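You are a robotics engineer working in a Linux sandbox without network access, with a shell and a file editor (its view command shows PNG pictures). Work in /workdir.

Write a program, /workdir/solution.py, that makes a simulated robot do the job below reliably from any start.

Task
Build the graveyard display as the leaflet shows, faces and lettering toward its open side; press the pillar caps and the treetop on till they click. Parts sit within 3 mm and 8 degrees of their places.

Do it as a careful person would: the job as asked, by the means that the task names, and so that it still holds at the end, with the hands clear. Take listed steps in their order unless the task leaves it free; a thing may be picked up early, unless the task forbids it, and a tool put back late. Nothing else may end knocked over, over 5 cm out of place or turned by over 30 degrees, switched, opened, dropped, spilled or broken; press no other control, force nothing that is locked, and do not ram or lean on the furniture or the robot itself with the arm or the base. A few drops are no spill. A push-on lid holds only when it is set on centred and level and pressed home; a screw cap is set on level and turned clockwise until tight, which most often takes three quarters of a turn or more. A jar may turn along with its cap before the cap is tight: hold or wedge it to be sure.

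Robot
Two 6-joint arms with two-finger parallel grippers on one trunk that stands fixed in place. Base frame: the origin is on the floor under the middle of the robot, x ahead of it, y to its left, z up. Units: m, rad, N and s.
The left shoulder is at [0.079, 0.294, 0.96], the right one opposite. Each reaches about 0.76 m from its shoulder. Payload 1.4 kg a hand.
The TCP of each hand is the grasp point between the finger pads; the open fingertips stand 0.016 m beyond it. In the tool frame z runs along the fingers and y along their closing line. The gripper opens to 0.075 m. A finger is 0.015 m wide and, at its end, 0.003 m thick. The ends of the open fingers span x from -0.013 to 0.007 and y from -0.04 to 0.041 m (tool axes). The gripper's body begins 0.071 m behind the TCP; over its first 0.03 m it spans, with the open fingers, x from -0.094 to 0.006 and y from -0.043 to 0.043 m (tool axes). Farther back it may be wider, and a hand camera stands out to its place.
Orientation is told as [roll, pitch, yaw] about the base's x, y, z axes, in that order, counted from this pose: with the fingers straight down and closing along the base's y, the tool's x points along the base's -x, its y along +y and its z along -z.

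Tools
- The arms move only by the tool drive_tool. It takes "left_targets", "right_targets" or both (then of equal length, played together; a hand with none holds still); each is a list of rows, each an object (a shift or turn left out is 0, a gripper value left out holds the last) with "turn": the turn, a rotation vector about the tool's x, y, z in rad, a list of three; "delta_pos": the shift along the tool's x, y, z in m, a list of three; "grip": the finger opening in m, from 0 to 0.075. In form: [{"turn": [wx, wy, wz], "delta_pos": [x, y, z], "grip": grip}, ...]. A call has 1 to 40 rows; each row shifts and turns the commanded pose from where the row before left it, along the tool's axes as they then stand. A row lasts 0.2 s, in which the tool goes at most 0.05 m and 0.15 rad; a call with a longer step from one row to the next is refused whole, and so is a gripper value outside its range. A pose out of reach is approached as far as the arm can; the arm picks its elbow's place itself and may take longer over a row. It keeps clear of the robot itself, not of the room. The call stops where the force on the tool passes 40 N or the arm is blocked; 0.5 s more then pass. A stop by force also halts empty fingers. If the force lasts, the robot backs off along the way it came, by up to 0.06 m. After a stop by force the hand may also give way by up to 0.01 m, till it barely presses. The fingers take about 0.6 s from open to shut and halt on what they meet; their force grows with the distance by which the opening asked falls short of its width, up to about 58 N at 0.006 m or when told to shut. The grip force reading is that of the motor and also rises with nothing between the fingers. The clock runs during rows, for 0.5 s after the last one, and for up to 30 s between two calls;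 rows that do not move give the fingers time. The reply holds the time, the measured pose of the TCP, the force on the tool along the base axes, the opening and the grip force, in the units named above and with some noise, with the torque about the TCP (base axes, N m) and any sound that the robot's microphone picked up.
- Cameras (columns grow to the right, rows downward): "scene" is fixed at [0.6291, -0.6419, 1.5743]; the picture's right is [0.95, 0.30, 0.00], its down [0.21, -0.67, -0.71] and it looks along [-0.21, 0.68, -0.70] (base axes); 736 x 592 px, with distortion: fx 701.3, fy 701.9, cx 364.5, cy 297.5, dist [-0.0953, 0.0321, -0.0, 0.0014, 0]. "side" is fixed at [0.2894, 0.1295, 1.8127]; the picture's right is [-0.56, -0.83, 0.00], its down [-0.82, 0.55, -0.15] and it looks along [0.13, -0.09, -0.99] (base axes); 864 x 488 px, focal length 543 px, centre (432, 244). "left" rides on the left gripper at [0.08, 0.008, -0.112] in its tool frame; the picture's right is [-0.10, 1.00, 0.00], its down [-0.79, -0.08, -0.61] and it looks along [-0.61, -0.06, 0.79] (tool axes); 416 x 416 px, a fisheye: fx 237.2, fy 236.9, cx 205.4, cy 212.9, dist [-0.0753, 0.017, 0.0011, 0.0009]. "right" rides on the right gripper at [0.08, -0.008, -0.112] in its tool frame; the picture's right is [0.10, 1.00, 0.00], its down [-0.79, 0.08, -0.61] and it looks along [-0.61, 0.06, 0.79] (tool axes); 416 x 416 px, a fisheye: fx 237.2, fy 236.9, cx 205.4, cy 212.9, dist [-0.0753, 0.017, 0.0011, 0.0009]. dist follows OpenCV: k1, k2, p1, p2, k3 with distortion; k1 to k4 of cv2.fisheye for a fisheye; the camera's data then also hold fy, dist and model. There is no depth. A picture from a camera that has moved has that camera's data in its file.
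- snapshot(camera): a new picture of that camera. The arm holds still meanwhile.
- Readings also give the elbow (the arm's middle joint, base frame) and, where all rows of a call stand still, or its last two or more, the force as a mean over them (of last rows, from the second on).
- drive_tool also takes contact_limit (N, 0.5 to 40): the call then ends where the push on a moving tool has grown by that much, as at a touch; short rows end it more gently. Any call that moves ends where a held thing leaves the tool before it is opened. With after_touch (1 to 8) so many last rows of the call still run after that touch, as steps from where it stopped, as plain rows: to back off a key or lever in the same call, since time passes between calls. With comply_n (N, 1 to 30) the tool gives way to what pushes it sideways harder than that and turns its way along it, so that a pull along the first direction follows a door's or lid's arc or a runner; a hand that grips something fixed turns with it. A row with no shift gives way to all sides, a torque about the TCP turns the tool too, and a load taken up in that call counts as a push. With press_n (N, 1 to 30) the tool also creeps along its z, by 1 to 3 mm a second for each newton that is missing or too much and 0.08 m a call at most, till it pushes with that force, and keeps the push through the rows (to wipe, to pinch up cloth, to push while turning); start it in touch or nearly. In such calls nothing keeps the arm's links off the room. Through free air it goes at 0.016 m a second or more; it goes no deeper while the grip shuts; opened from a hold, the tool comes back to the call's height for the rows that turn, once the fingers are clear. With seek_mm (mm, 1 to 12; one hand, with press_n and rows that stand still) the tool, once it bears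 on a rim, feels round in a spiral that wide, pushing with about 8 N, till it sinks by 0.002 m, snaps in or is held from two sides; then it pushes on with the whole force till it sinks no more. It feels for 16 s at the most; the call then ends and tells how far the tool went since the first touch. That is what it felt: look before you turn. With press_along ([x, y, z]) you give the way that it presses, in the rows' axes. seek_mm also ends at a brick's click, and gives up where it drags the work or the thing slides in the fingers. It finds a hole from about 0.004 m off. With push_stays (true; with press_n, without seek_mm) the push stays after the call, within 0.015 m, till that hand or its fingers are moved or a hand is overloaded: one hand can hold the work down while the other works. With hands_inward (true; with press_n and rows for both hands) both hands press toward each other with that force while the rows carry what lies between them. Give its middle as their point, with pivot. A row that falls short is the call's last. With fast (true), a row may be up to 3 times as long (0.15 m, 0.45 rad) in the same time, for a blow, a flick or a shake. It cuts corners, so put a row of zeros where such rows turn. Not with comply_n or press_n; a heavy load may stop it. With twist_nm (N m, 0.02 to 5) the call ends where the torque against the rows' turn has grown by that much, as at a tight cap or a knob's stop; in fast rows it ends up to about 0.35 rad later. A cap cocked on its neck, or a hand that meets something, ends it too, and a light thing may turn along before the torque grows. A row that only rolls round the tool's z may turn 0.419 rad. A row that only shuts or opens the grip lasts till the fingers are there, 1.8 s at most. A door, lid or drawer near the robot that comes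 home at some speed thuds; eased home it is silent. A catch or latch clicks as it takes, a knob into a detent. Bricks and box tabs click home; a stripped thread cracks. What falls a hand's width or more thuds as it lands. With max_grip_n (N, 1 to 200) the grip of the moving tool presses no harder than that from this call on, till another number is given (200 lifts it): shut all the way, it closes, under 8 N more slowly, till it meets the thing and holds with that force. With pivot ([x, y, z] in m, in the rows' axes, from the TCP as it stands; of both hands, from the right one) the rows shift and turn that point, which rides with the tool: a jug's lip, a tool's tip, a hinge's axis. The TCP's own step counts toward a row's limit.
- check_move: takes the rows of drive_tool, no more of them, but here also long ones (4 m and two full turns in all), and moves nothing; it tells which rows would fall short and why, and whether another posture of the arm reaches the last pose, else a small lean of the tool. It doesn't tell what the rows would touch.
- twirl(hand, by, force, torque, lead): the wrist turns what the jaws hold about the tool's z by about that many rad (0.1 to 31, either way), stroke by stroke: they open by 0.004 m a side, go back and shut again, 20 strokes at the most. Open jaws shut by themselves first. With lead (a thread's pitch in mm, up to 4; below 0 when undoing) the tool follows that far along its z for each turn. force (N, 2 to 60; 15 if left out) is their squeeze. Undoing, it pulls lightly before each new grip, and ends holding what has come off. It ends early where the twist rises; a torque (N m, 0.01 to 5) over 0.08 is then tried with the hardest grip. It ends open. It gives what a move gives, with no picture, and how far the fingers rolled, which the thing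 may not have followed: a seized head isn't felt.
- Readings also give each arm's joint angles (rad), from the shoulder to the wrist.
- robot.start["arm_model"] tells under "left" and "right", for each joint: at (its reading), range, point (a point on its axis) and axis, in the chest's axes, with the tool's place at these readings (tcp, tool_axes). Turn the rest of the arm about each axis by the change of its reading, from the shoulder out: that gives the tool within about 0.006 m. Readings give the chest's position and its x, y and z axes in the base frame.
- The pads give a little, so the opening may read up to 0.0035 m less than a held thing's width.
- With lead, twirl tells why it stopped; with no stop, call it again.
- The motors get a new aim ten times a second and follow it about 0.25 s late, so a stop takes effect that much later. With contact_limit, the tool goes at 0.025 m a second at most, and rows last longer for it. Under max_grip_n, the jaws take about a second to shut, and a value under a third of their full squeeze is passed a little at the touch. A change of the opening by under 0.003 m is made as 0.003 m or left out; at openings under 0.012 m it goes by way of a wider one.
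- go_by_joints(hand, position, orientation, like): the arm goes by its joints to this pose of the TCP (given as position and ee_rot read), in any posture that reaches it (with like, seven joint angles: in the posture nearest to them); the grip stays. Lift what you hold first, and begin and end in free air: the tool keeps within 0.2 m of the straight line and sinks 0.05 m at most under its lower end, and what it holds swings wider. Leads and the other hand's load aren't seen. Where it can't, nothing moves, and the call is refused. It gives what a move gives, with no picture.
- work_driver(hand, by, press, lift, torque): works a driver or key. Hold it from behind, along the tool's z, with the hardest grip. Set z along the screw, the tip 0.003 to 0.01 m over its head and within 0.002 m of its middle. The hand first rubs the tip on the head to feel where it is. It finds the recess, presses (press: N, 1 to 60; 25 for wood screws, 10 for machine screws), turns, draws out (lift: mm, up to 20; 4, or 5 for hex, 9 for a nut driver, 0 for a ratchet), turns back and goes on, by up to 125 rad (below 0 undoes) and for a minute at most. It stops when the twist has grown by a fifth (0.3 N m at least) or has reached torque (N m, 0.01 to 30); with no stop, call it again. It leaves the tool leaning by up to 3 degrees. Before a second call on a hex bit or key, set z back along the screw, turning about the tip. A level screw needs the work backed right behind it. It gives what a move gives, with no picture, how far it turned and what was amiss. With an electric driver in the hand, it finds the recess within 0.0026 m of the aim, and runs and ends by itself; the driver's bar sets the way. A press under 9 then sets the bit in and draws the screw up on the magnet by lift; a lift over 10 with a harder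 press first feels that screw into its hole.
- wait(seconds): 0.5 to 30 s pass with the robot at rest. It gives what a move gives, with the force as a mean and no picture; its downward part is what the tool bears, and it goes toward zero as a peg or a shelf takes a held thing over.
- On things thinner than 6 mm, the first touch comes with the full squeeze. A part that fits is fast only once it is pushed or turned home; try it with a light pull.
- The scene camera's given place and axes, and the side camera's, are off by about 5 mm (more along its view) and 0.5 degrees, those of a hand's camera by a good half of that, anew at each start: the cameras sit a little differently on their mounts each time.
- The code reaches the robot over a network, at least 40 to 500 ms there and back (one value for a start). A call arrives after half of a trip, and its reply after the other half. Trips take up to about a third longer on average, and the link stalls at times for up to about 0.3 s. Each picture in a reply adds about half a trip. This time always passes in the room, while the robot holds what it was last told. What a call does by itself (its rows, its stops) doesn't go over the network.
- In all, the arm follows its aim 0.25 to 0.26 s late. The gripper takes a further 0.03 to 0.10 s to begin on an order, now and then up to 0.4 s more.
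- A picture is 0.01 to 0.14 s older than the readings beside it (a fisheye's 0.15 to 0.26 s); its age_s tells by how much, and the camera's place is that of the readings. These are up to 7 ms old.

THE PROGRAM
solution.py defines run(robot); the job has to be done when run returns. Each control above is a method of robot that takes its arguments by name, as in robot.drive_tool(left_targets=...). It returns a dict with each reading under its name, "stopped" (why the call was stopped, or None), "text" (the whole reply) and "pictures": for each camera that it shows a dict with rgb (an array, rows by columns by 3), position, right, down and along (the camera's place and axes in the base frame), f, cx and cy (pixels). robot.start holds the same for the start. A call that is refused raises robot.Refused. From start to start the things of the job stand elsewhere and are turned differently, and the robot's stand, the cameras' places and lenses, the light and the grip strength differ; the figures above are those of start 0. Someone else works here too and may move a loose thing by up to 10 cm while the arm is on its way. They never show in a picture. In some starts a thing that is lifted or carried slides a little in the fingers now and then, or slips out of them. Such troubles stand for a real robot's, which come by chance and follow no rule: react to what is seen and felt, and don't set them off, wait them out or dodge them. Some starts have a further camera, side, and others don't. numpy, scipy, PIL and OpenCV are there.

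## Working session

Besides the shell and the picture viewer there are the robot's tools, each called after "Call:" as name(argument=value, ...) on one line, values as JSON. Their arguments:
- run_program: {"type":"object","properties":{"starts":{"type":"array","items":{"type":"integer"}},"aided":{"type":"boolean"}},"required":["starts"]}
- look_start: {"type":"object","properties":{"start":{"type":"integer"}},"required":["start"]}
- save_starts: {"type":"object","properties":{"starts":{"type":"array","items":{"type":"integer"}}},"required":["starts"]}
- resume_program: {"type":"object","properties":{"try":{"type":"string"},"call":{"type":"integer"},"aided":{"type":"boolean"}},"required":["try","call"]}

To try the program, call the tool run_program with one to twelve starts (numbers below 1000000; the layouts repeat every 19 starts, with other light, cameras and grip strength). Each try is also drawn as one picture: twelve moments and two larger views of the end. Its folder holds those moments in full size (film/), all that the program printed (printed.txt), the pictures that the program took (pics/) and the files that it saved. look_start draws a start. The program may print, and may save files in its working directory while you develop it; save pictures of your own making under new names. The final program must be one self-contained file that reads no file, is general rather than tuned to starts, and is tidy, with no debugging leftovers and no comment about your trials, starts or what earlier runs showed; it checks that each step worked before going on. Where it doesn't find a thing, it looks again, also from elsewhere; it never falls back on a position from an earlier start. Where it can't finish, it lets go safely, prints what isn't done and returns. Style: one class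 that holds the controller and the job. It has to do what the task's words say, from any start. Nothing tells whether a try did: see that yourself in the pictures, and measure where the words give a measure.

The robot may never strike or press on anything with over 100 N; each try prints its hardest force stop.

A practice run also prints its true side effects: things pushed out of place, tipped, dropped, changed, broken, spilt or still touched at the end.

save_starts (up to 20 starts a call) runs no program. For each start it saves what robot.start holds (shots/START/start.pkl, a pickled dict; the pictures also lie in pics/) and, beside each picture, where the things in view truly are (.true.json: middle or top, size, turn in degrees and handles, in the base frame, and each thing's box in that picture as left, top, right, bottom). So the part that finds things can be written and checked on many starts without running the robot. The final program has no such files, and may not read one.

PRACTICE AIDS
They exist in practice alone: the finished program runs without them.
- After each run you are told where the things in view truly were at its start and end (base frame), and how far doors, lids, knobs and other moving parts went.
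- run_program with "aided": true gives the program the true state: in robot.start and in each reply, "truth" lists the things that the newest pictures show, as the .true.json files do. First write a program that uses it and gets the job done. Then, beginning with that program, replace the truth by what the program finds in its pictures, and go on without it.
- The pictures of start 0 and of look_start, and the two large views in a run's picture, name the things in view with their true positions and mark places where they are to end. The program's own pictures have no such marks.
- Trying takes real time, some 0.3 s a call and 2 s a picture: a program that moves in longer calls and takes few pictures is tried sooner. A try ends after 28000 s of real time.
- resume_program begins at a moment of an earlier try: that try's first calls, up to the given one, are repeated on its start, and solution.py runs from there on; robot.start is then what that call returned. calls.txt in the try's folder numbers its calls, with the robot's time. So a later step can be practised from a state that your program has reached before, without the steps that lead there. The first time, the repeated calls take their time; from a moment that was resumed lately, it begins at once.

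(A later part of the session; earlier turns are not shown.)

```bash
cd /workdir && cat src/h_handle.py
```

```text
    # ------------------------------------------------------------ handling

    def travel(self, arm, tool, gap=None, rest=0):
        """Bring the tool to a pose by a clear route, setting the fingers on the way."""
        goal = solve_arm(arm.side, inverse(arm.root.place) @ tool)[0]
        for strictness in (0.75, 0.6, 0.45, 0.3):
            postures = self.route(arm, goal, arm.gap if gap is None else gap, strictness)
            if postures is not None:
                break
        else:
            raise RuntimeError("no clear route")
        path, before = [], arm.angles
        for posture in postures[1:]:
            q = posture - arm.flaws[6:12]
            q = posture - flaw_table(arm.side, q, np.sign(q - before)) @ arm.flaws
            rows = int(np.max(np.abs(q - before) / [0.05, 0.06, 0.07, 0.1, 0.1, 0.1])) + 2
            path += [before + (q - before) * (0.5 - 0.5 * np.cos(np.pi * k / rows)) for k in range(1, rows + 1)]
            before = q
        arm.parked = False
        self.follow(arm, path, rest, **({} if gap is None else {"grip": gap}))
        if norm(self.where(arm)[:3, 3] - tool[:3, 3]) > 0.025:
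            raise RuntimeError("the arm did not get through")

    def park(self, arm):
        if not arm.parked:
            self.travel(arm, pose((0.28, 0.45 * arm.side, 0.98), hand_turn(0, 15 * DEG)))
            arm.parked = True

    def retreat(self, arm):
        """Draw the hand up out of whatever stands on the table."""
        if not arm.held and self.where(arm)[2, 3] < TABLE + 0.08:
            self.glide(arm, self.where(arm) @ pose(-Z * 0.025), 3)
        rise = TABLE + 0.11 + 0.03 * bool(arm.held) - self.where(arm)[2, 3]
        tools = np.array([shifted(self.where(arm), Z * share * rise) for share in (1, 0.75, 0.5, 0.25)])
        fitting = np.isfinite(self.strain(arm, tools)[1])
        if rise > 0.005 and fitting.any():
            self.glide(arm, tools[fitting.argmax()], 5)

    def check_room(self, arm, tool, gap, without):
        """Make sure that the arm can take this pose as things are known to stand now."""
        postures, strain = self.strain(arm, tool[None])
        if not np.isfinite(strain[0]) or self.room_for(arm, postures, gap, self.obstacles(without))[0] < -1.5 * MM:
            raise RuntimeError("there is no room for the hand")

    def widest(self, thing, move):
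        """The widest useful opening with which the fingers get to a thing."""
        postures = self.strain(move.arm, self.stance(thing) @ move.grasp @ np.array([pose(-Z * back) for back in (0, 0.015, 0.03)]))[0]
        obstacles = self.obstacles([thing])
        room = self.room_for(move.arm, postures, move.opening, obstacles).min()
        for extra in (10 * MM, 6 * MM, 3 * MM):
            if self.room_for(move.arm, postures, move.opening + extra, obstacles).min() > min(room - 0.2 * MM, (OPENING + extra) / 2):
                return min(move.opening + extra, WIDE)
        return move.opening

    def approach(self, arm, tool):
        """Bring the tool to a pose along its fingers, anew if it lands beside it. Tells whether it got there."""
        trim, back = np.zeros(3), -STAND_OFF * tool[:3, 2]
        for allowed in (2 * MM, 2.5 * MM, 3.2 * MM, 4.5 * MM):
            self.land(arm, shifted(tool, -trim), apply(tool, FINGERTIPS), back)
            error = (self.where(arm) - tool)[:3, 3]
            self.note("landed", difference(self.where(arm), tool), arm)
            if norm(error) < allowed:
                return True
            if norm(error) > 7 * MM:
                break
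            trim += 0.4 * error
        self.glide(arm, shifted(tool, back), 4)
        return False

    def reach(self, thing, move):
        """Bring the fingers to a thing, after a last look at it."""
        arm, gap = move.arm, move.opening and self.widest(thing, move)
        self.park(self.other(arm))
        self.travel(arm, self.stance(thing) @ move.grasp @ pose(-Z * STAND_OFF), gap or None, 3)
        if not gap:
            self.set_grip(arm, 0, max_grip_n=200)
            if arm.gap > 1.5 * MM:
                self.set_grip(arm, 30 * MM)
                raise RuntimeError("the fingers have shut on something")
        view = self.snapshot(arm)
        if thing is self.plinth or thing.parent is self.plinth:
            self.need_plinth(view)
        if thing is not self.plinth:
            self.loosen(thing, (0.5, 0.5, 0, 2 * (thing.parent is self.rack), 0, 1))
            self.find_again(view, thing, (6, 6, 2, 3, 3, 10))
        self.notice_gaps(view)
        tool = self.stance(thing) @ move.grasp
        self.check_room(arm, tool, gap, [thing, None if gap else self.seated.get("trunk")])
        if not self.approach(arm, tool):
            self.shake(thing)
            raise RuntimeError(f"the fingers do not get to the {thing.kind.name}")

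    def shake(self, thing):
        """Allow that the fingers have pushed a thing aside or askew."""
        self.loosen(thing, (3, 3, 0, 0, 0, 3) if thing is self.plinth else (3, 3, 0.5, 5, 5, 6))
        thing.sized = False

    def pinch(self, thing, move):
        arm = move.arm
        self.reach(thing, move)
        if thing.kind.name != "fence":
            self.set_grip(arm, 0, max_grip_n=12 if move.leaning else 200)
        elif move.leaning and abs(move.grasp[1, 2]) > np.sin(SLOT_LEAN):
            self.pinch_softly(arm, move.opening)
        else:
            if move.width > 10 * MM:
                self.glide(arm, self.where(arm) @ pose(Z * 3 * MM), 2, 1, free=False)
            self.set_grip(arm, 0, max_grip_n=200)
        self.note("grip", arm, move)
        excess = (12 if move.leaning and thing.kind.name != "trunk" else 4) * MM
        if arm.squeeze < 3 or not max(move.width - 4.5 * MM, 1.2 * MM) < arm.gap < move.width + excess:
            self.release(arm, move.opening)
            self.shake(thing)
            raise RuntimeError(f"the fingers did not get the {thing.kind.name}")

    def pinch_softly(self, arm, opening):
        """Shut the fingers on a slanting panel just so far that they will still hold it once it lies flat between them."""
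        for _ in range(4):
            self.set_grip(arm, SOFT_PINCH, max_grip_n=200)
            self.note("soft", arm.gap * 1e3, arm.squeeze)
            if arm.squeeze < HARD_SQUEEZE:
                return
            self.set_grip(arm, opening)
        self.set_grip(arm, 0)

    def take(self, thing, move):
        """Pinch a thing as the move says and lift it. A slanting pinch stays light until the thing is out of its slot."""
        arm = move.arm
        self.pinch(thing, move)
        start, across = self.where(arm), (self.stance(thing) @ move.held)[:3, 1]
        self.unseat(thing)
        self.attach(thing, arm)
        held = thing.place @ move.held
        middle = apply(held, move.spot)
        thing.place = shifted(turned_about(thing.place, middle, least_turn(held[:3, 1], Y)), -Y * middle[1])
        settled = thing.slot.start + np.array([1, 3, 5])
        self.covariance[settled] = self.covariance[:, settled] = 0
        arm.held, arm.pinch, thing.setbacks = thing, middle * [1, 0, 1], 0
        askew = 5 if move.leaning and thing.kind.name != "fence" else 0.7
        self.loosen(thing, (1.5, 0.25, 2.5, askew, 4, askew) if move.leaning else (0.3, 0.25, 0.3, 0.7, 1, 0.7), arm.pinch)
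        if move.leaning:
            if thing.kind.name != "fence":
                self.glide(arm, shifted(start, Z * 16 * MM), 5, 1, free=False)
            self.draw_out(arm, start, across * (across @ start[:3, 2]) * (thing.kind.name == "fence"), move.width)
        self.glide(arm, shifted(start, Z * move.lift), 5, 3)
        self.track_held(self.snapshot(arm))

    def draw_out(self, arm, start, slant, width):
        """Pull ever harder on a thing that a slanting pinch may jam in its slot, until it is free. Then hold it fast.

        Part way out, the pull is eased and the hand lets the thing lean into line with the fingers, so that it does not spring."""
        aim, force, level = start, 2.5, 0
        for _ in range(32):
            risen = (self.where(arm) - start)[2, 3]
            if risen > (13 if arm.gap < width + 0.5 * MM else 28) * MM or force > 12:
                break
            if risen > level + 4.5 * MM and arm.gap > width:
                aim, force, level = shifted(start, -0.035 * slant * (1 - 0.14 / max(norm(slant), 0.14))), 2, risen
            self.press(arm, self.readings_for(arm, shifted(aim, Z * risen)), force * (Z + 0.5 * slant * (force > 2)),
                       apply(self.where(arm), arm.pinch))
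            self.note("pull", force, arm.gap * 1e3, arm.squeeze, difference(self.where(arm), start) / UNITS)
            force += 0.7
        self.send(arm, [arm.command] * 5, grip=0, max_grip_n=200)

    def release(self, arm, gap):
        """Let go and draw the hand back along its fingers."""
        if arm.held:
            self.attach(arm.held, None)
            arm.held = None
        if gap:
            self.set_grip(arm, gap)
        self.glide(arm, self.where(arm) @ pose(-Z * STAND_OFF), 4, 3)

    def track_held(self, view):
        """Find how the held thing lies in the fingers now. A panel that is held by its faces stays in the plane of the pads."""
        arm, thing = view.arm, view.arm.held
        if arm.gap < 1.2 * MM:
            self.drop(arm)
        by_faces = thing.kind.name == "fence" and arm.gap < 10 * MM
        play = np.where(IN_PLANE | (not by_faces), 1, 0.15)
        self.loosen(thing, play * (0.15, 0.03, 0.15, 0.1, 0.3, 0.1), arm.pinch)
        if self.screened(view, thing):
            return
        if by_faces:
            self.find_swing(view)
        for slack in ((1, 0.1, 3, 0.5, 4, 0.5), (4, 0.5, 5, 3, 20, 3)):
            if self.track(view, thing, play * slack, arm.pinch):
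                return
        if not self.screened(view, thing, 0.8):
            raise RuntimeError(f"the {thing.kind.name} is not held as it should be")

    def find_swing(self, view):
        """Find by how much a held panel has turned in the pinch. Seen edge-on, it shows too little for one fit to follow."""
        arm, thing, angles, known = view.arm, view.arm.held, np.arange(-40, 41, 4), self.covariance.copy()
        self.loosen(thing, (1.5, 0.1, 1.5, 0.3, 3, 0.3), arm.pinch)
        firmness, self.covariance = np.linalg.inv(self.foresee(arm.camera, thing)[1]), known
        starts = [inverse(arm.camera.place) @ turned_about(thing.place, arm.pinch, Y * angle * DEG) for angle in angles]
        bodies = self.contest(view, thing, [(start, firmness) for start in starts], [1, 1, 0.5, 0, 0])
        misfits = np.array([body.misfit for body in bodies])
        best = np.argmin(misfits + np.where(angles, 30 + np.abs(angles), 0))
        self.note("swing", angles[np.argmin(misfits)], angles[best], float(misfits[angles == 0][0] - misfits.min()))
        if angles[best]:
            thing.place = nudged(thing.place, difference(arm.camera.place @ bodies[best].place, thing.place) * IN_PLANE)
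            slide = 0.5 + 0.06 * abs(angles[best])
            self.loosen(thing, (slide, 0.03, slide, 0.1, 2, 0.1), arm.pinch)

    def put_down(self, thing, move):
        """Set the held thing on the table."""
        arm = move.arm
        goal = move.tool @ inverse(move.held)
        self.travel(arm, shifted(goal, Z * 0.03) @ inverse(thing.place), rest=3)
        view = self.snapshot(arm)
        self.loosen(thing, (0.15, 0.03, 0.15, 0.1, 0.3, 0.1), arm.pinch)
        self.track(view, thing, (1, 0.1, 3, 0.5, 4, 0.5), arm.pinch)
        self.glide(arm, shifted(goal, -Z * 0.5 * MM) @ inverse(thing.place), 6, 1, free=False)
        self.release(arm, move.width + OPENING)
        thing.sized = lean_of(thing.place) < 8 * DEG and not thing.failures
        if lean_of(thing.place) < (thing.kind.rights + 8) * DEG:
            middle = apply(thing.place, thing.shape.middle)
            upright = turn(least_turn(thing.place[:3, 2], Z)) @ thing.place[:3, :3]
            self.reset(thing, None, resting(thing.shape, upright, *middle[:2]), (2, 2, 0.1, 0.1, 0.1, 3))
        else:
            self.loosen(thing, (1.5, 1.5, 1, 3, 3, 4))
        self.find_again(self.snapshot(arm), thing, (6, 6, 1, 5, 5, 10))

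    def seat_pose(self, seat):
        """Where a seat truly is, given how the parts that carry it stand."""
        place = self.where(getattr(self, seat.base)) @ seat.place
        tops = [apply(self.where(self.seated[name]), (0, 0, 0.06)) for name in seat.on if name in self.seated]
        if tops and len(tops) == len(seat.on):
            place[:2, 3] = np.mean(tops, 0)[:2]
        if len(tops) == 2:
            place[:3, :3] = rot_z(np.arctan2(*(tops[1] - tops[0])[1::-1]))
        return place

    def need_plinth(self, view):
        """Track the plinth in a view and tell whether it shows there. If it has been moved, all plans are void."""
        before = self.where(self.plinth)
        seen = self.watch_plinth(view)
        if self.plinth.lost or norm(self.where(self.plinth)[:3, 3] - before[:3, 3]) > 0.012:
            raise RuntimeError("the plinth is not where it was")
        return seen

    def sight_seat(self, arm, seat, first):
        """Look at the held thing and at what is to carry it. The first look must show the place; a later one may be too low."""
        view = self.snapshot(arm)
        seen = self.need_plinth(view) if seat.base == "plinth" else self.track(view, getattr(self, seat.base), np.zeros(6))
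        self.track_held(view)
        for name in seat.on:
            self.loosen(self.seated[name], (0.1, 0.1, 0, 0.15, 0.15, 0.3))
            if self.track(view, self.seated[name], (0.3, 0.3, 0.3, 1, 1, 2)):
                seen = True
            else:
                self.doubtful |= self.in_plain_sight(view, self.seated[name])
        if not seen and seat.base == "plinth" and (first or self.overlooks_plinth(view)):
            self.doubtful = True
            raise RuntimeError(f"the {seat.name}'s place is not in sight")

    def likely_gap(self, thing, seat, misses):
        """The shift from the seat that is most likely to fit, given the tool poses that did not."""
        base = getattr(self, seat.base)
        slope = both(self.where(base)[:3, :3]) @ self.relate(base, thing)[1]
        spread = (slope @ self.covariance @ slope.T)[:2, :2]
        grid = np.stack(np.meshgrid(*[np.arange(-24, 25) * 0.25 * MM] * 2), -1)
        belief = 0
        for share, wider in ((0.7, spread + np.eye(2) * (0.35 * MM) ** 2), (0.3, 6 * spread + np.eye(2) * (0.8 * MM) ** 2)):
            belief += share / np.sqrt(np.linalg.det(wider)) * np.exp(-0.5 * np.sum(grid @ np.linalg.inv(wider) * grid, -1))
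        middle, ruled_out = self.seat_pose(seat)[:2, 3], (0.5 + 0.03 * len(misses)) * MM
        for miss in misses:
            tried = (self.where(base) @ miss @ thing.place)[:2, 3] - middle
            belief *= 1 - 0.6 * np.exp(-0.5 * np.sum((grid - tried) ** 2, -1) / ruled_out ** 2)
        return np.r_[grid.reshape(-1, 2)[blurred(belief, 2.5).argmax()], 0]

    def insert(self, thing, seat, move):
        """Lower the held thing into its seat. Where it meets the rim, lift it and try again."""
        arm, base = move.arm, getattr(self, seat.base)
        spin = pose(rotation=self.seat_pose(seat)[:3, :3].T @ (move.tool @ inverse(move.held))[:3, :3])

        def tool(height, aside=np.zeros(3)):
            return shifted(self.seat_pose(seat) @ spin, aside + Z * height) @ inverse(thing.place)

        def offset():
            return self.where(thing)[:3, 3] - self.seat_pose(seat)[:3, 3]

        def lower(height, rows, rest=1):
            self.glide(arm, shifted(aim, Z * (height - offset()[2] + (self.where(arm) - aim)[2, 3])), rows, rest, free=False)

        def sink():
            """Go down by stages for as long as the thing follows and does not just slide or turn in the fingers."""
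            while True:
                before = offset()[2]
                lower(max(before - 13 * MM, -4 * MM), 4, 2)
                if not 2 * MM < offset()[2] < before - 9 * MM:
                    self.track_held(self.snapshot(arm))
                    if not 2 * MM < offset()[2] < before - 5 * MM or lean_of(self.where(thing)) > 5 * DEG:
                        break
            self.note("down", offset(), aside, seat, arm)
            if seat.clicks and offset()[2] < -2 * MM:
                self.doubtful = True
                raise RuntimeError(f"the {seat.name} has met nothing to carry it")
            return (offset()[2] < 6 * MM or seat.clicks) and norm(offset()[:2]) < 5 * MM and lean_of(self.where(thing)) < 12 * DEG

        rim = seat.depth
        sighting_height = TABLE + LOW_VIEW + 8 * MM - (tool(0) @ arm.camera.place)[2, 3]
        self.travel(arm, tool(max(rim + HOVER, sighting_height)), rest=3)
        self.sight_seat(arm, seat, True)
        self.check_room(arm, tool(0), move.width, [thing])
        trim, gain, misses = np.zeros(3), 0.8, []
        for attempt in range(18):
            looking = attempt % 6 == 0
            height = rim + (7 if looking else 0.5) * MM
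            aside = self.likely_gap(thing, seat, misses)
            aim = tool(height, aside - trim)
            self.land(arm, aim, self.seat_pose(seat)[:3, 3] + Z * height, Z * 12 * MM, 3 if looking else 1)
            error = (offset() - aside - Z * height) * [1, 1, looking]
            self.note("hover", offset(), aside, seat, arm)
            trim, gain = trim + gain * error, max(0.3, gain / (1 + gain))
            if looking:
                self.sight_seat(arm, seat, False)
            elif norm(error) < 1.8 * MM:
                misses.append(self.relate(base, arm)[0])
                lower(max(rim - 7 * MM, -2 * MM), 4)
                misses.append(self.relate(base, arm)[0])
                self.note("try", offset(), aside, seat, arm)
                if seat.kind.name == "cap":
                    thing.fast = offset()[2] < rim - 1.5 * MM and self.click(arm, thing.place[:3, 3], self.where(thing)[:3, 3])
                    if thing.fast:
                        return
                elif offset()[2] < rim - 3 * MM:
                    if sink():
                        return
                    lower(rim + 3 * MM, 3)
                    self.check_room(arm, tool(0), move.width, [thing])
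                elif len(misses) <= 2:
                    touching = self.relate(base, thing)[0]
                    touching[2, 3] += rim - 0.7 * MM - offset()[2]
                    self.fuse([sighting(base, thing, touching, np.diag([0, 0, (0.7 * MM) ** -2, 0, 0, 0]))])
        self.glide(arm, tool(rim + HOVER), 3)
        self.balks.append((seat.name, tool(0)[:3, :3]))
        thing.setbacks, self.doubtful = thing.setbacks + 1, self.doubtful or bool(seat.on)
        raise RuntimeError(f"the {thing.kind.name} does not go in")

    def click(self, arm, tip, over, hardest=34):
        """Press down ever harder with a point of the tool, keeping it over a point, for as long as something resists.

        Tells whether something clicked."""
        start = shifted(self.where(arm), (over - apply(self.where(arm), tip)) * [1, 1, 0])
        point, trim, heard = apply(start, tip), np.zeros(3), self.clicks
        for force in range(6, hardest + 1, 4):
            drift = apply(self.where(arm), tip) - point
            if norm(drift) > (8 + 0.2 * force) * MM:
                break
            trim -= 0.6 * drift * [1, 1, 0]
            reply = self.press(arm, self.readings_for(arm, shifted(start, trim + drift * Z)), -Z * force, point)
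            self.note("press", force, (apply(self.where(arm), tip) - point) / MM, arm.force, reply["stopped"], self.clicks - heard)
            if self.clicks > heard or reply["stopped"]:
                break
        self.press(arm, arm.angles, np.zeros(3), point)
        return self.clicks > heard

    def place(self, thing, seat, move):
        """Put the held thing into a seat, let go and see how it stands."""
        arm, base = move.arm, getattr(self, seat.base)
        self.insert(thing, seat, move)
        self.release(arm, move.width + OPENING)
        loose = seat.clicks and not thing.fast
        place = inverse(self.where(base)) @ pose(self.seat_pose(seat)[:3, 3] + Z * 3 * MM * loose, rot_z(yaw_of(thing.place)))
        self.reset(thing, base, place, (0.7, 0.7, 2, 2, 2, 3) if loose else (0.3, 0.3, 0.3, 1, 1, 2))
        view = self.snapshot(arm)
        self.watch_plinth(view)
        expected, known = thing.place, self.covariance.copy()
        if not (self.track(view, thing, (3, 3, 5, 6, 6, 6)) and self.sits(thing, seat)):
            thing.place, self.covariance, self.doubtful = expected, known, True
        self.note("placed", thing, seat, not self.doubtful)
        if seat.base == "plinth":
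            self.seated[seat.name] = thing

    def sits(self, thing, seat):
        """Whether a part is in its seat; one that is yet to be pressed on may still stand higher."""
        place, goal = self.where(thing), self.seat_pose(seat)
        step = (place[:3, 3] - goal[:3, 3]) / MM
        spin = wrap(yaw_of(place) - yaw_of(goal), 2 * np.pi / thing.kind.turns)
        if seat.clicks:
            return thing.fast or norm(step[:2]) < 3 and step[2] < 7
        return (thing.faced and norm(step[:2]) < 2.8 and -7 < step[2] < (1.8 if seat.on else 2.5) and lean_of(place) < 7 * DEG
                and (thing.kind.turns == ROUND or abs(spin) < (5 if thing.kind.name in ("doll", "ghost") else 10) * DEG))

    def carry(self, things, goals=None, seat=None):
        """Make the next move toward bringing one of the things to a goal pose, or out of the way."""
        self.busy = things[0]
        move = self.plan(things, goals, seat)
        if not move and self.busy.failures and self.busy.parent not in self.arms:
            move = self.make_room(things, goals, seat)
        if not move and self.busy.parent in self.arms:
            move = self.any_way_down(self.busy)
        if not move:
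            for thing in things:
                lying = thing.parent is None and lean_of(thing.place) > 45 * DEG
                if lying and (thing.kind.name == "fence" or thing.failures > 1 and not self.plan([thing])):
                    return self.rake(thing)
            raise RuntimeError(f"no way to move the {self.busy.kind.name}")
        thing = self.busy = move.thing
        self.note("plan", thing, seat.name if seat else "aside " + thing.kind.name, move)
        self.park(self.other(move.arm))
        if not move.arm.held:
            self.take(thing, move)
            slip = difference(inverse(thing.place), move.held)
            if norm(slip[:3]) > 6 * MM or norm(slip[3:]) > 8 * DEG:
                return
        if move.seat:
            self.place(thing, move.seat, move)
        else:
            self.put_down(thing, move)

    def rake(self, thing):
        """Slide a lying part that the fingers cannot pinch where it is, and look for it anew."""
        self.busy, move = thing, self.raking(thing)
        if not move:
            raise RuntimeError(f"the {thing.kind.name} is out of reach")
        self.note("rake", move.arm.name, move.cost, move.shift * 1e3, apply(move.grasp, FINGERTIPS) * 1e3)
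        self.reach(thing, move)
        arm, start = move.arm, shifted(self.where(thing) @ move.grasp, -Z * 8 * MM)
        self.glide(arm, start, 3, 1, free=False)
        self.note("raked", difference(self.where(arm), start) / UNITS, arm.force)
        self.glide(arm, shifted(start, move.shift), 10, 1, free=False)
        self.note("raked", difference(self.where(arm), start) / UNITS, arm.force)
        thing.place = shifted(thing.place, move.shift)
        self.glide(arm, shifted(self.where(arm), Z * 20 * MM - 0.1 * move.shift), 3)
        self.lose(thing)
        self.retreat(arm)

    def press_treetop(self, seat):
        """Press the treetop on with the shut fingers in its fork, holding the trunk upright."""
        tree = self.busy = self.seated[seat.name]
        options, obstacles = [], self.obstacles([tree, self.seated["trunk"]])
        for arm in self.arms:
            tools = self.where(tree) @ FORK_PRESSES
            postures, strain = self.strain(arm, np.array([tools, tools @ pose(-Z * STAND_OFF)]))
            costs = strain.max(0) + np.where(self.room_for(arm, postures[0], 0, obstacles) > 2 * MM, 0, np.inf)
            costs += 0.4 * (np.arange(len(tools)) > 1) + self.chance.exponential(0.3 * tree.failures, len(tools))
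            options += [Record(arm=arm, grasp=grasp, opening=0, cost=cost) for grasp, cost in zip(FORK_PRESSES, costs)]
        move = min(options, key=lambda move: move.cost)
        if not np.isfinite(move.cost):
            raise RuntimeError("the treetop is out of reach")
        self.note("fork", move.arm.name, move.cost)
        self.reach(tree, move)
        home = pose((self.where(self.plinth) @ seat.place)[:3, 3], rot_z(yaw_of(self.where(tree))))
        tree.fast |= self.click(move.arm, FINGERTIPS, apply(home, FORK), 10 if tree.fast else 34)
        self.release(move.arm, 0)
        self.reset(tree, self.plinth, inverse(self.where(self.plinth)) @ home, (1.5, 1.5, 0.5 if tree.fast else 2.5, 2, 2, 3))
        view = self.snapshot(move.arm)
        self.watch_plinth(view)
        if not self.track(view, tree, (6, 6, 2, 6, 6, 8)) and not tree.fast:
            self.lose(tree)
        self.note("placed", tree, seat, tree.fast)
        if not self.done(seat):
            self.doubtful = True
            raise RuntimeError("the treetop is not on yet")
```

```bash
cd /workdir && cat src/i_job.py src/z_run.py
```

```text
    # ------------------------------------------------------------ moving the plinth within reach

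    def hardship(self, places):
        """For poses of the plinth: how hard the arms would find it to fill the open seats."""
        roots = np.array([arm.root.place[:2, 3] for arm in self.arms])
        fetching = (np.maximum(np.linalg.norm(roots - self.where(self.rack)[:2, 3], axis=1) - 0.56, 0) / 0.05) ** 2
        total = np.zeros(len(places))
        for seat in SEATS:
            if self.done(seat):
                continue
            if seat.kind.name == "fence":
                strains = [self.strain(arm, (places @ seat.place)[:, None] @ FENCE_HOLDS)[1].min(1) for arm in self.arms]
                total += np.minimum(np.min(strains + (fetching - fetching.min())[:, None], 0), 30)
            else:
                distances = np.linalg.norm((places @ seat.place)[:, None, :2, 3] - roots, axis=-1).min(1)
                total += (np.maximum(distances - (0.5 if seat.clicks else 0.54), 0) / (0.04 if seat.clicks else 0.06)) ** 2
        return total

    def better_place(self):
        """A shift of the plinth that is worth making and the parts in its way, or None."""
        here, bench = self.where(self.plinth), self.where(self.rack)
        now = self.hardship(here[None])[0]
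        if now < (12 if self.drags else 5):
            return None
        grid = np.stack(np.meshgrid(np.arange(-0.03, 0.42, 0.01), np.arange(-0.175, 0.02, 0.01), [0]), -1).reshape(-1, 3)
        shifts = (apply(bench, grid) - here[:3, 3]) * [1, 1, 0]
        places = np.array([shifted(here, shift) for shift in shifts])
        corners = (inverse(bench) @ places) @ np.array([(x * MM, y * MM, 0, 1) for x, y in CORNERS.values()]).T
        costs = self.hardship(places) + 6 * np.linalg.norm(shifts, axis=1) + (np.maximum(-0.225 - corners[:, 1].min(1), 0) / 0.015) ** 4
        shifts, costs = shifts[costs < now], costs[costs < now]
        ways = np.linspace(0, 1, 7)[:, None, None, None] * (shifts @ here[:3, :3])[:, None, :2]
        blockers = []
        for thing in self.things:
            points = thinned(apply(inverse(here) @ self.where(thing), thing.kind.points)[:, :2], 0.012)
            if thing is self.leaflet:
                points = apply(inverse(here) @ self.where(thing), np.linspace((-0.21, 0, 0), (0.21, 0, 0), 30))[:, :2]
            if thing.lost or thing is self.plinth or thing.parent is self.plinth:
                continue
            room = np.abs(points - ways).max(-1).min(-1) - 0.084
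            if thing in self.parts and thing.parent is None:
                blocking = (room.min(0) < np.minimum(0.012, room[0] - 0.002)) | (room[-1] < 0.012)
                blockers.append((thing, blocking))
                costs = costs + 0.7 * blocking
            else:
                costs = costs + np.where(room.min(0) < np.minimum(0.008, room[0] - 0.001), np.inf, 0)
        if not len(costs) or costs.min() > now - 2:
            return None
        best = costs.argmin()
        self.note("drag", shifts[best] * 1e3, now, costs[best], [thing.kind.name for thing, blocking in blockers if blocking[best]])
        return shifts[best], [thing for thing, blocking in blockers if blocking[best]]

    def drag(self, shift):
        """Slide the plinth, holding it by two free pegs or by a part that stands in a square pocket."""
        self.busy, options = self.plinth, []
        riders = [thing for thing in self.things if thing is self.plinth or thing.parent is self.plinth]
        carriers = {name for seat in SEATS if seat.name in self.seated for name in seat.on}
        for handle in [self.plinth] + [thing for name, thing in self.seated.items() if name not in carriers
                                       and thing.kind.name in ("mound", "headstone", "pillar")]:
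            grasps = grasp_table(handle.kind)
            station = self.source_station(handle, grasps)
            station.costs += self.make_station(grasps, shifted(station.place, shift)).costs
            station.checked = np.isinf(station.costs)
            for index, arm in enumerate(self.arms):
                self.check_station(station, grasps, index, np.zeros(len(grasps.costs)), self.obstacles([handle]))
                costs = np.where(station.checked[index], station.costs[index], np.inf)
                for choice in zip(*np.unravel_index(np.argsort(costs, None)[:5], costs.shape)):
                    move = make_move(arm, grasps, *choice)
                    move.thing, move.cost = handle, costs[choice]
                    postures = self.strain(arm, (shifted(station.place, shift) @ move.grasp)[None])[0]
                    if np.isfinite(move.cost) and self.room_for(arm, postures, move.opening, self.obstacles(riders))[0] > 2 * MM:
                        options.append(move)
        if not options:
            raise RuntimeError("the plinth cannot be brought within reach")
        move = min(options, key=lambda move: move.cost)
        self.note("handle", move.thing.kind.name, move.arm.name, move.cost, move.width * 1e3)
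        self.pinch(move.thing, move)
        arm, start = move.arm, self.where(move.arm)
        self.glide(arm, shifted(start, shift), 4 + int(norm(shift) / 0.008), 1, free=False)
        place = self.where(arm) @ inverse(start) @ self.where(self.plinth)
        self.reset(self.plinth, None, pose((*place[:2, 3], TABLE), rot_z(yaw_of(place))), (2, 2, 0, 0, 0, 2))
        self.release(arm, move.opening)
        self.drags += 1
        self.need_plinth(self.snapshot(arm))

    # ------------------------------------------------------------ the job

    def done(self, seat):
        thing = self.seated.get(seat.name)
        if thing and seat.name == "treetop":
            return thing.fast and norm((thing.place[:3, 3] - seat.place[:3, 3])[:2]) < 2.5 * MM
        return bool(thing)

    def locked(self, seat):
        """Whether a seat's part carries another, or is shut in by a cap."""
        return any(seat.name in other.on or other.clicks and set(other.on) & set(seat.on)
                   for other in SEATS if other.name in self.seated and other is not seat)

    def take_stock(self):
        """Count the parts as seated that sit in their seats."""
        for seat in SEATS:
            thing = self.occupant(seat)
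            if (seat.name not in self.seated and thing and self.sits(thing, seat) and all(name in self.seated for name in seat.on)
                    and (thing.fast or seat.kind.name != "cap")):
                self.attach(thing, self.plinth)
                self.seated[seat.name] = thing

    def second_opinion(self, view, thing):
        """The step from where a part on the plinth is taken to be to where one view shows it, or None if it is not there.

        What the view cannot tell is not a number."""
        known, doubt = self.covariance.copy(), FENCE_DOUBT if thing.kind.name == "fence" else SEAT_DOUBT
        self.loosen(thing, doubt)
        found, self.covariance = self.fit(view, thing), known
        if not found or found.misfit > 0.9 or found.backing < -0.1:
            return None
        camera = self.relate(self.plinth, view.arm.camera)[0]
        scaled = both(camera[:3, :3]) * (doubt * UNITS)[:, None]
        left = np.diag(np.linalg.inv(np.eye(6) + scaled @ found.information @ scaled.T))
        self.note("opinion", thing, found, np.where(left < 0.5, difference(camera @ found.place, thing.place) / UNITS, np.nan))
        return np.where(left < 0.5, difference(camera @ found.place, thing.place), np.nan)

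    def audit(self):
        """Look at the display from several sides and count out the parts that most views show to be amiss."""
        seats = [seat for seat in SEATS if seat.name in self.seated]
        middles = np.array([apply(self.where(self.seated[seat.name]), seat.kind.shape.middle) for seat in seats])
        opinions, marked = {seat.name: [] for seat in seats}, [thing for thing in self.seated.values() if thing.kind.face]
        for seat in seats:
            self.seated[seat.name].signs[:] = 0
            if seat.kind.name == "fence":
                self.reset(self.seated[seat.name], self.plinth, seat.place, (0.3, 0.3, 0.3, 0.5, 0.5, 0.3))
        for view in islice(self.views_of(middles + Z * 0.012, np.ones((len(seats), len(SIDES))), self.arms, 0.18), 4):
            for seat in seats:
                if not self.plinth.lost and self.in_plain_sight(view, self.seated[seat.name]):
                    opinions[seat.name].append(self.second_opinion(view, self.seated[seat.name]))
            expect(view, self.scene(view))
            for thing in marked * (not self.plinth.lost):
                self.read_face(view, thing)
        self.doubtful = self.plinth.lost
        for thing in marked:
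            self.note("face", thing.kind.name, 5 * int(thing.signs.argmax()), thing.signs.max(), thing.signs[0], self.faces_elsewhere(thing))
            thing.faced = not self.faces_elsewhere(thing)
        for seat in seats[::-1]:
            thing, steps = self.seated[seat.name], [step for step in opinions[seat.name] if step is not None]
            thing.place = nudged(thing.place, np.nanmedian(steps + [np.zeros(6)], 0))
            self.note("placed", thing, seat, self.sits(thing, seat), len(steps), len(opinions[seat.name]))
            if thing.fast or self.locked(seat):
                continue
            if len(opinions[seat.name]) > 2 * len(steps):
                self.lose(thing)
            elif not self.sits(thing, seat):
                self.loosen(thing, SEAT_DOUBT)
                self.unseat(thing)

    def fill(self, seat, strays):
        """Make the next move toward filling a seat, if possible with a part that strays on the plinth."""
        things = [arm.held for arm in self.arms if arm.held] or strays or [
            thing for thing in self.parts if thing.kind is seat.kind and not thing.lost and thing not in self.seated.values()]
        if not things:
            raise RuntimeError(f"no {seat.kind.name} is to be found")
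        if not things[0].faced and things[0].parent not in self.arms:
            self.busy = things[0]
            self.inspect(things[0])
        if things[0].faced:
            spins = FACE_SPINS[::3] if seat.name == "treetop" else FACE_SPINS[:1]
            self.carry(things, self.seat_pose(seat) @ spins, seat)
        else:
            spots = self.free_spots(things[0], self.obstacles(things))
            self.carry(things, [pose((x, y, TABLE), rot_z(yaw * DEG)) for x, y in spots for yaw in (-110, -90, -70)])

    def step(self):
        """Do the next thing that the job needs. Tells whether there was any."""
        self.busy, self.reserved = None, []
        held = [arm.held for arm in self.arms if arm.held]
        if not self.surveyed:
            self.survey()
            return True
        if self.plinth.lost:
            self.search(self.plinth)
            return True
        self.take_stock()
        seat = next((seat for seat in SEATS if not self.done(seat)), None)
        stage = "whole" if seat is None else seat.kind.name if seat.kind.name in ("pillar", "cap") else None
        lost = [thing for thing in self.parts if thing.lost and thing.searches < (4 if seat and thing.kind is seat.kind else 2)]
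        strays = [thing for thing in self.parts if not thing.lost and thing not in self.seated.values() and not held
                  and np.all(np.abs(apply(self.relate(self.plinth, thing)[0], thing.shape.middle)[:2]) < 0.09)]
        unsized = [thing for thing in self.parts if not thing.lost and not thing.sized and thing.parent is None]
        patience = len(self.seated) + sum(thing.failures for thing in self.parts)
        better = seat and self.plinth.failures < 3 + patience and self.better_place()
        if better:
            swept = [apply(shifted(self.where(self.plinth), k * better[0]), self.plinth.shape.solids[0].corners) for k in (0, 1)]
            self.reserved = [make_obstacle(model([solid(np.vstack(swept) / MM, "grass")]), np.eye(4), 0.012)]
        if self.doubtful and self.seated:
            self.audit()
        elif held and (better or seat is None or held[0].kind is not seat.kind or held[0].setbacks > 1 and held[0].setbacks % 3 != 1):
            self.carry(held)
        elif unsized and not held:
            self.size_up(unsized[0])
        elif lost and not held:
            self.search(min(lost, key=lambda thing: thing.searches))
        elif stage and stage not in self.audited and not held:
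            self.audit()
            if all(self.done(other) for other in SEATS[:SEATS.index(seat) if seat else None]):
                self.audited.add(stage)
        elif seat is None:
            return False
        elif any(thing.kind is not seat.kind for thing in strays):
            self.carry([thing for thing in strays if thing.kind is not seat.kind][:1])
        elif better and better[1]:
            self.carry(better[1])
        elif better:
            self.drag(better[0])
        elif seat.name in self.seated:
            self.press_treetop(seat)
        else:
            self.fill(seat, strays)
        return True

    def blame(self, thing):
        """Count a failure against a thing. After every second one a loose part is looked for anew."""
        thing.failures += 1
        thing.setbacks += 1
        if thing.failures % 2 == 0 and thing in self.parts and thing.parent not in self.arms and thing not in self.seated.values():
            self.lose(thing)

    def build(self):
        """Work until the display stands, or until too much has gone wrong."""
        troubles, shaken = 0, False
        for _ in range(200):
            self.note("keep", "")
            try:
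                if shaken:
                    shaken = False
                    for arm in self.arms:
                        self.retreat(arm)
                if not self.step():
                    break
            except Exception as trouble:
                self.note("trouble", trouble)
                print(f"Setback: {trouble}.")
                troubles, shaken = troubles + 1, True
                if self.busy:
                    self.blame(self.busy)
                if troubles > 30:
                    break
        self.finish()

    def let_go(self, arm):
        """Lower what the hand holds until it touches, and release it."""
        if arm.held:
            lowest = apply(self.where(arm.held), arm.held.shape.corners)[:, 2].min()
            self.glide(arm, shifted(self.where(arm), Z * (TABLE - lowest)), 12, free=False, contact_limit=8)
            self.release(arm, arm.gap + OPENING)

    def finish(self):
        """Let go, draw both hands clear and say what is not done."""
        for action, arm in product((self.let_go, self.retreat, self.park), self.arms):
            try:
                action(arm)
            except Exception as trouble:
                print(f"Setback with the {arm.name} arm: {trouble}.")
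        undone = [seat.name for seat in SEATS if not self.done(seat)]
        print("Not done: " + ", ".join(undone) + "." if undone else "The graveyard display is built.")


def run(robot):
    Builder(robot).build()
```

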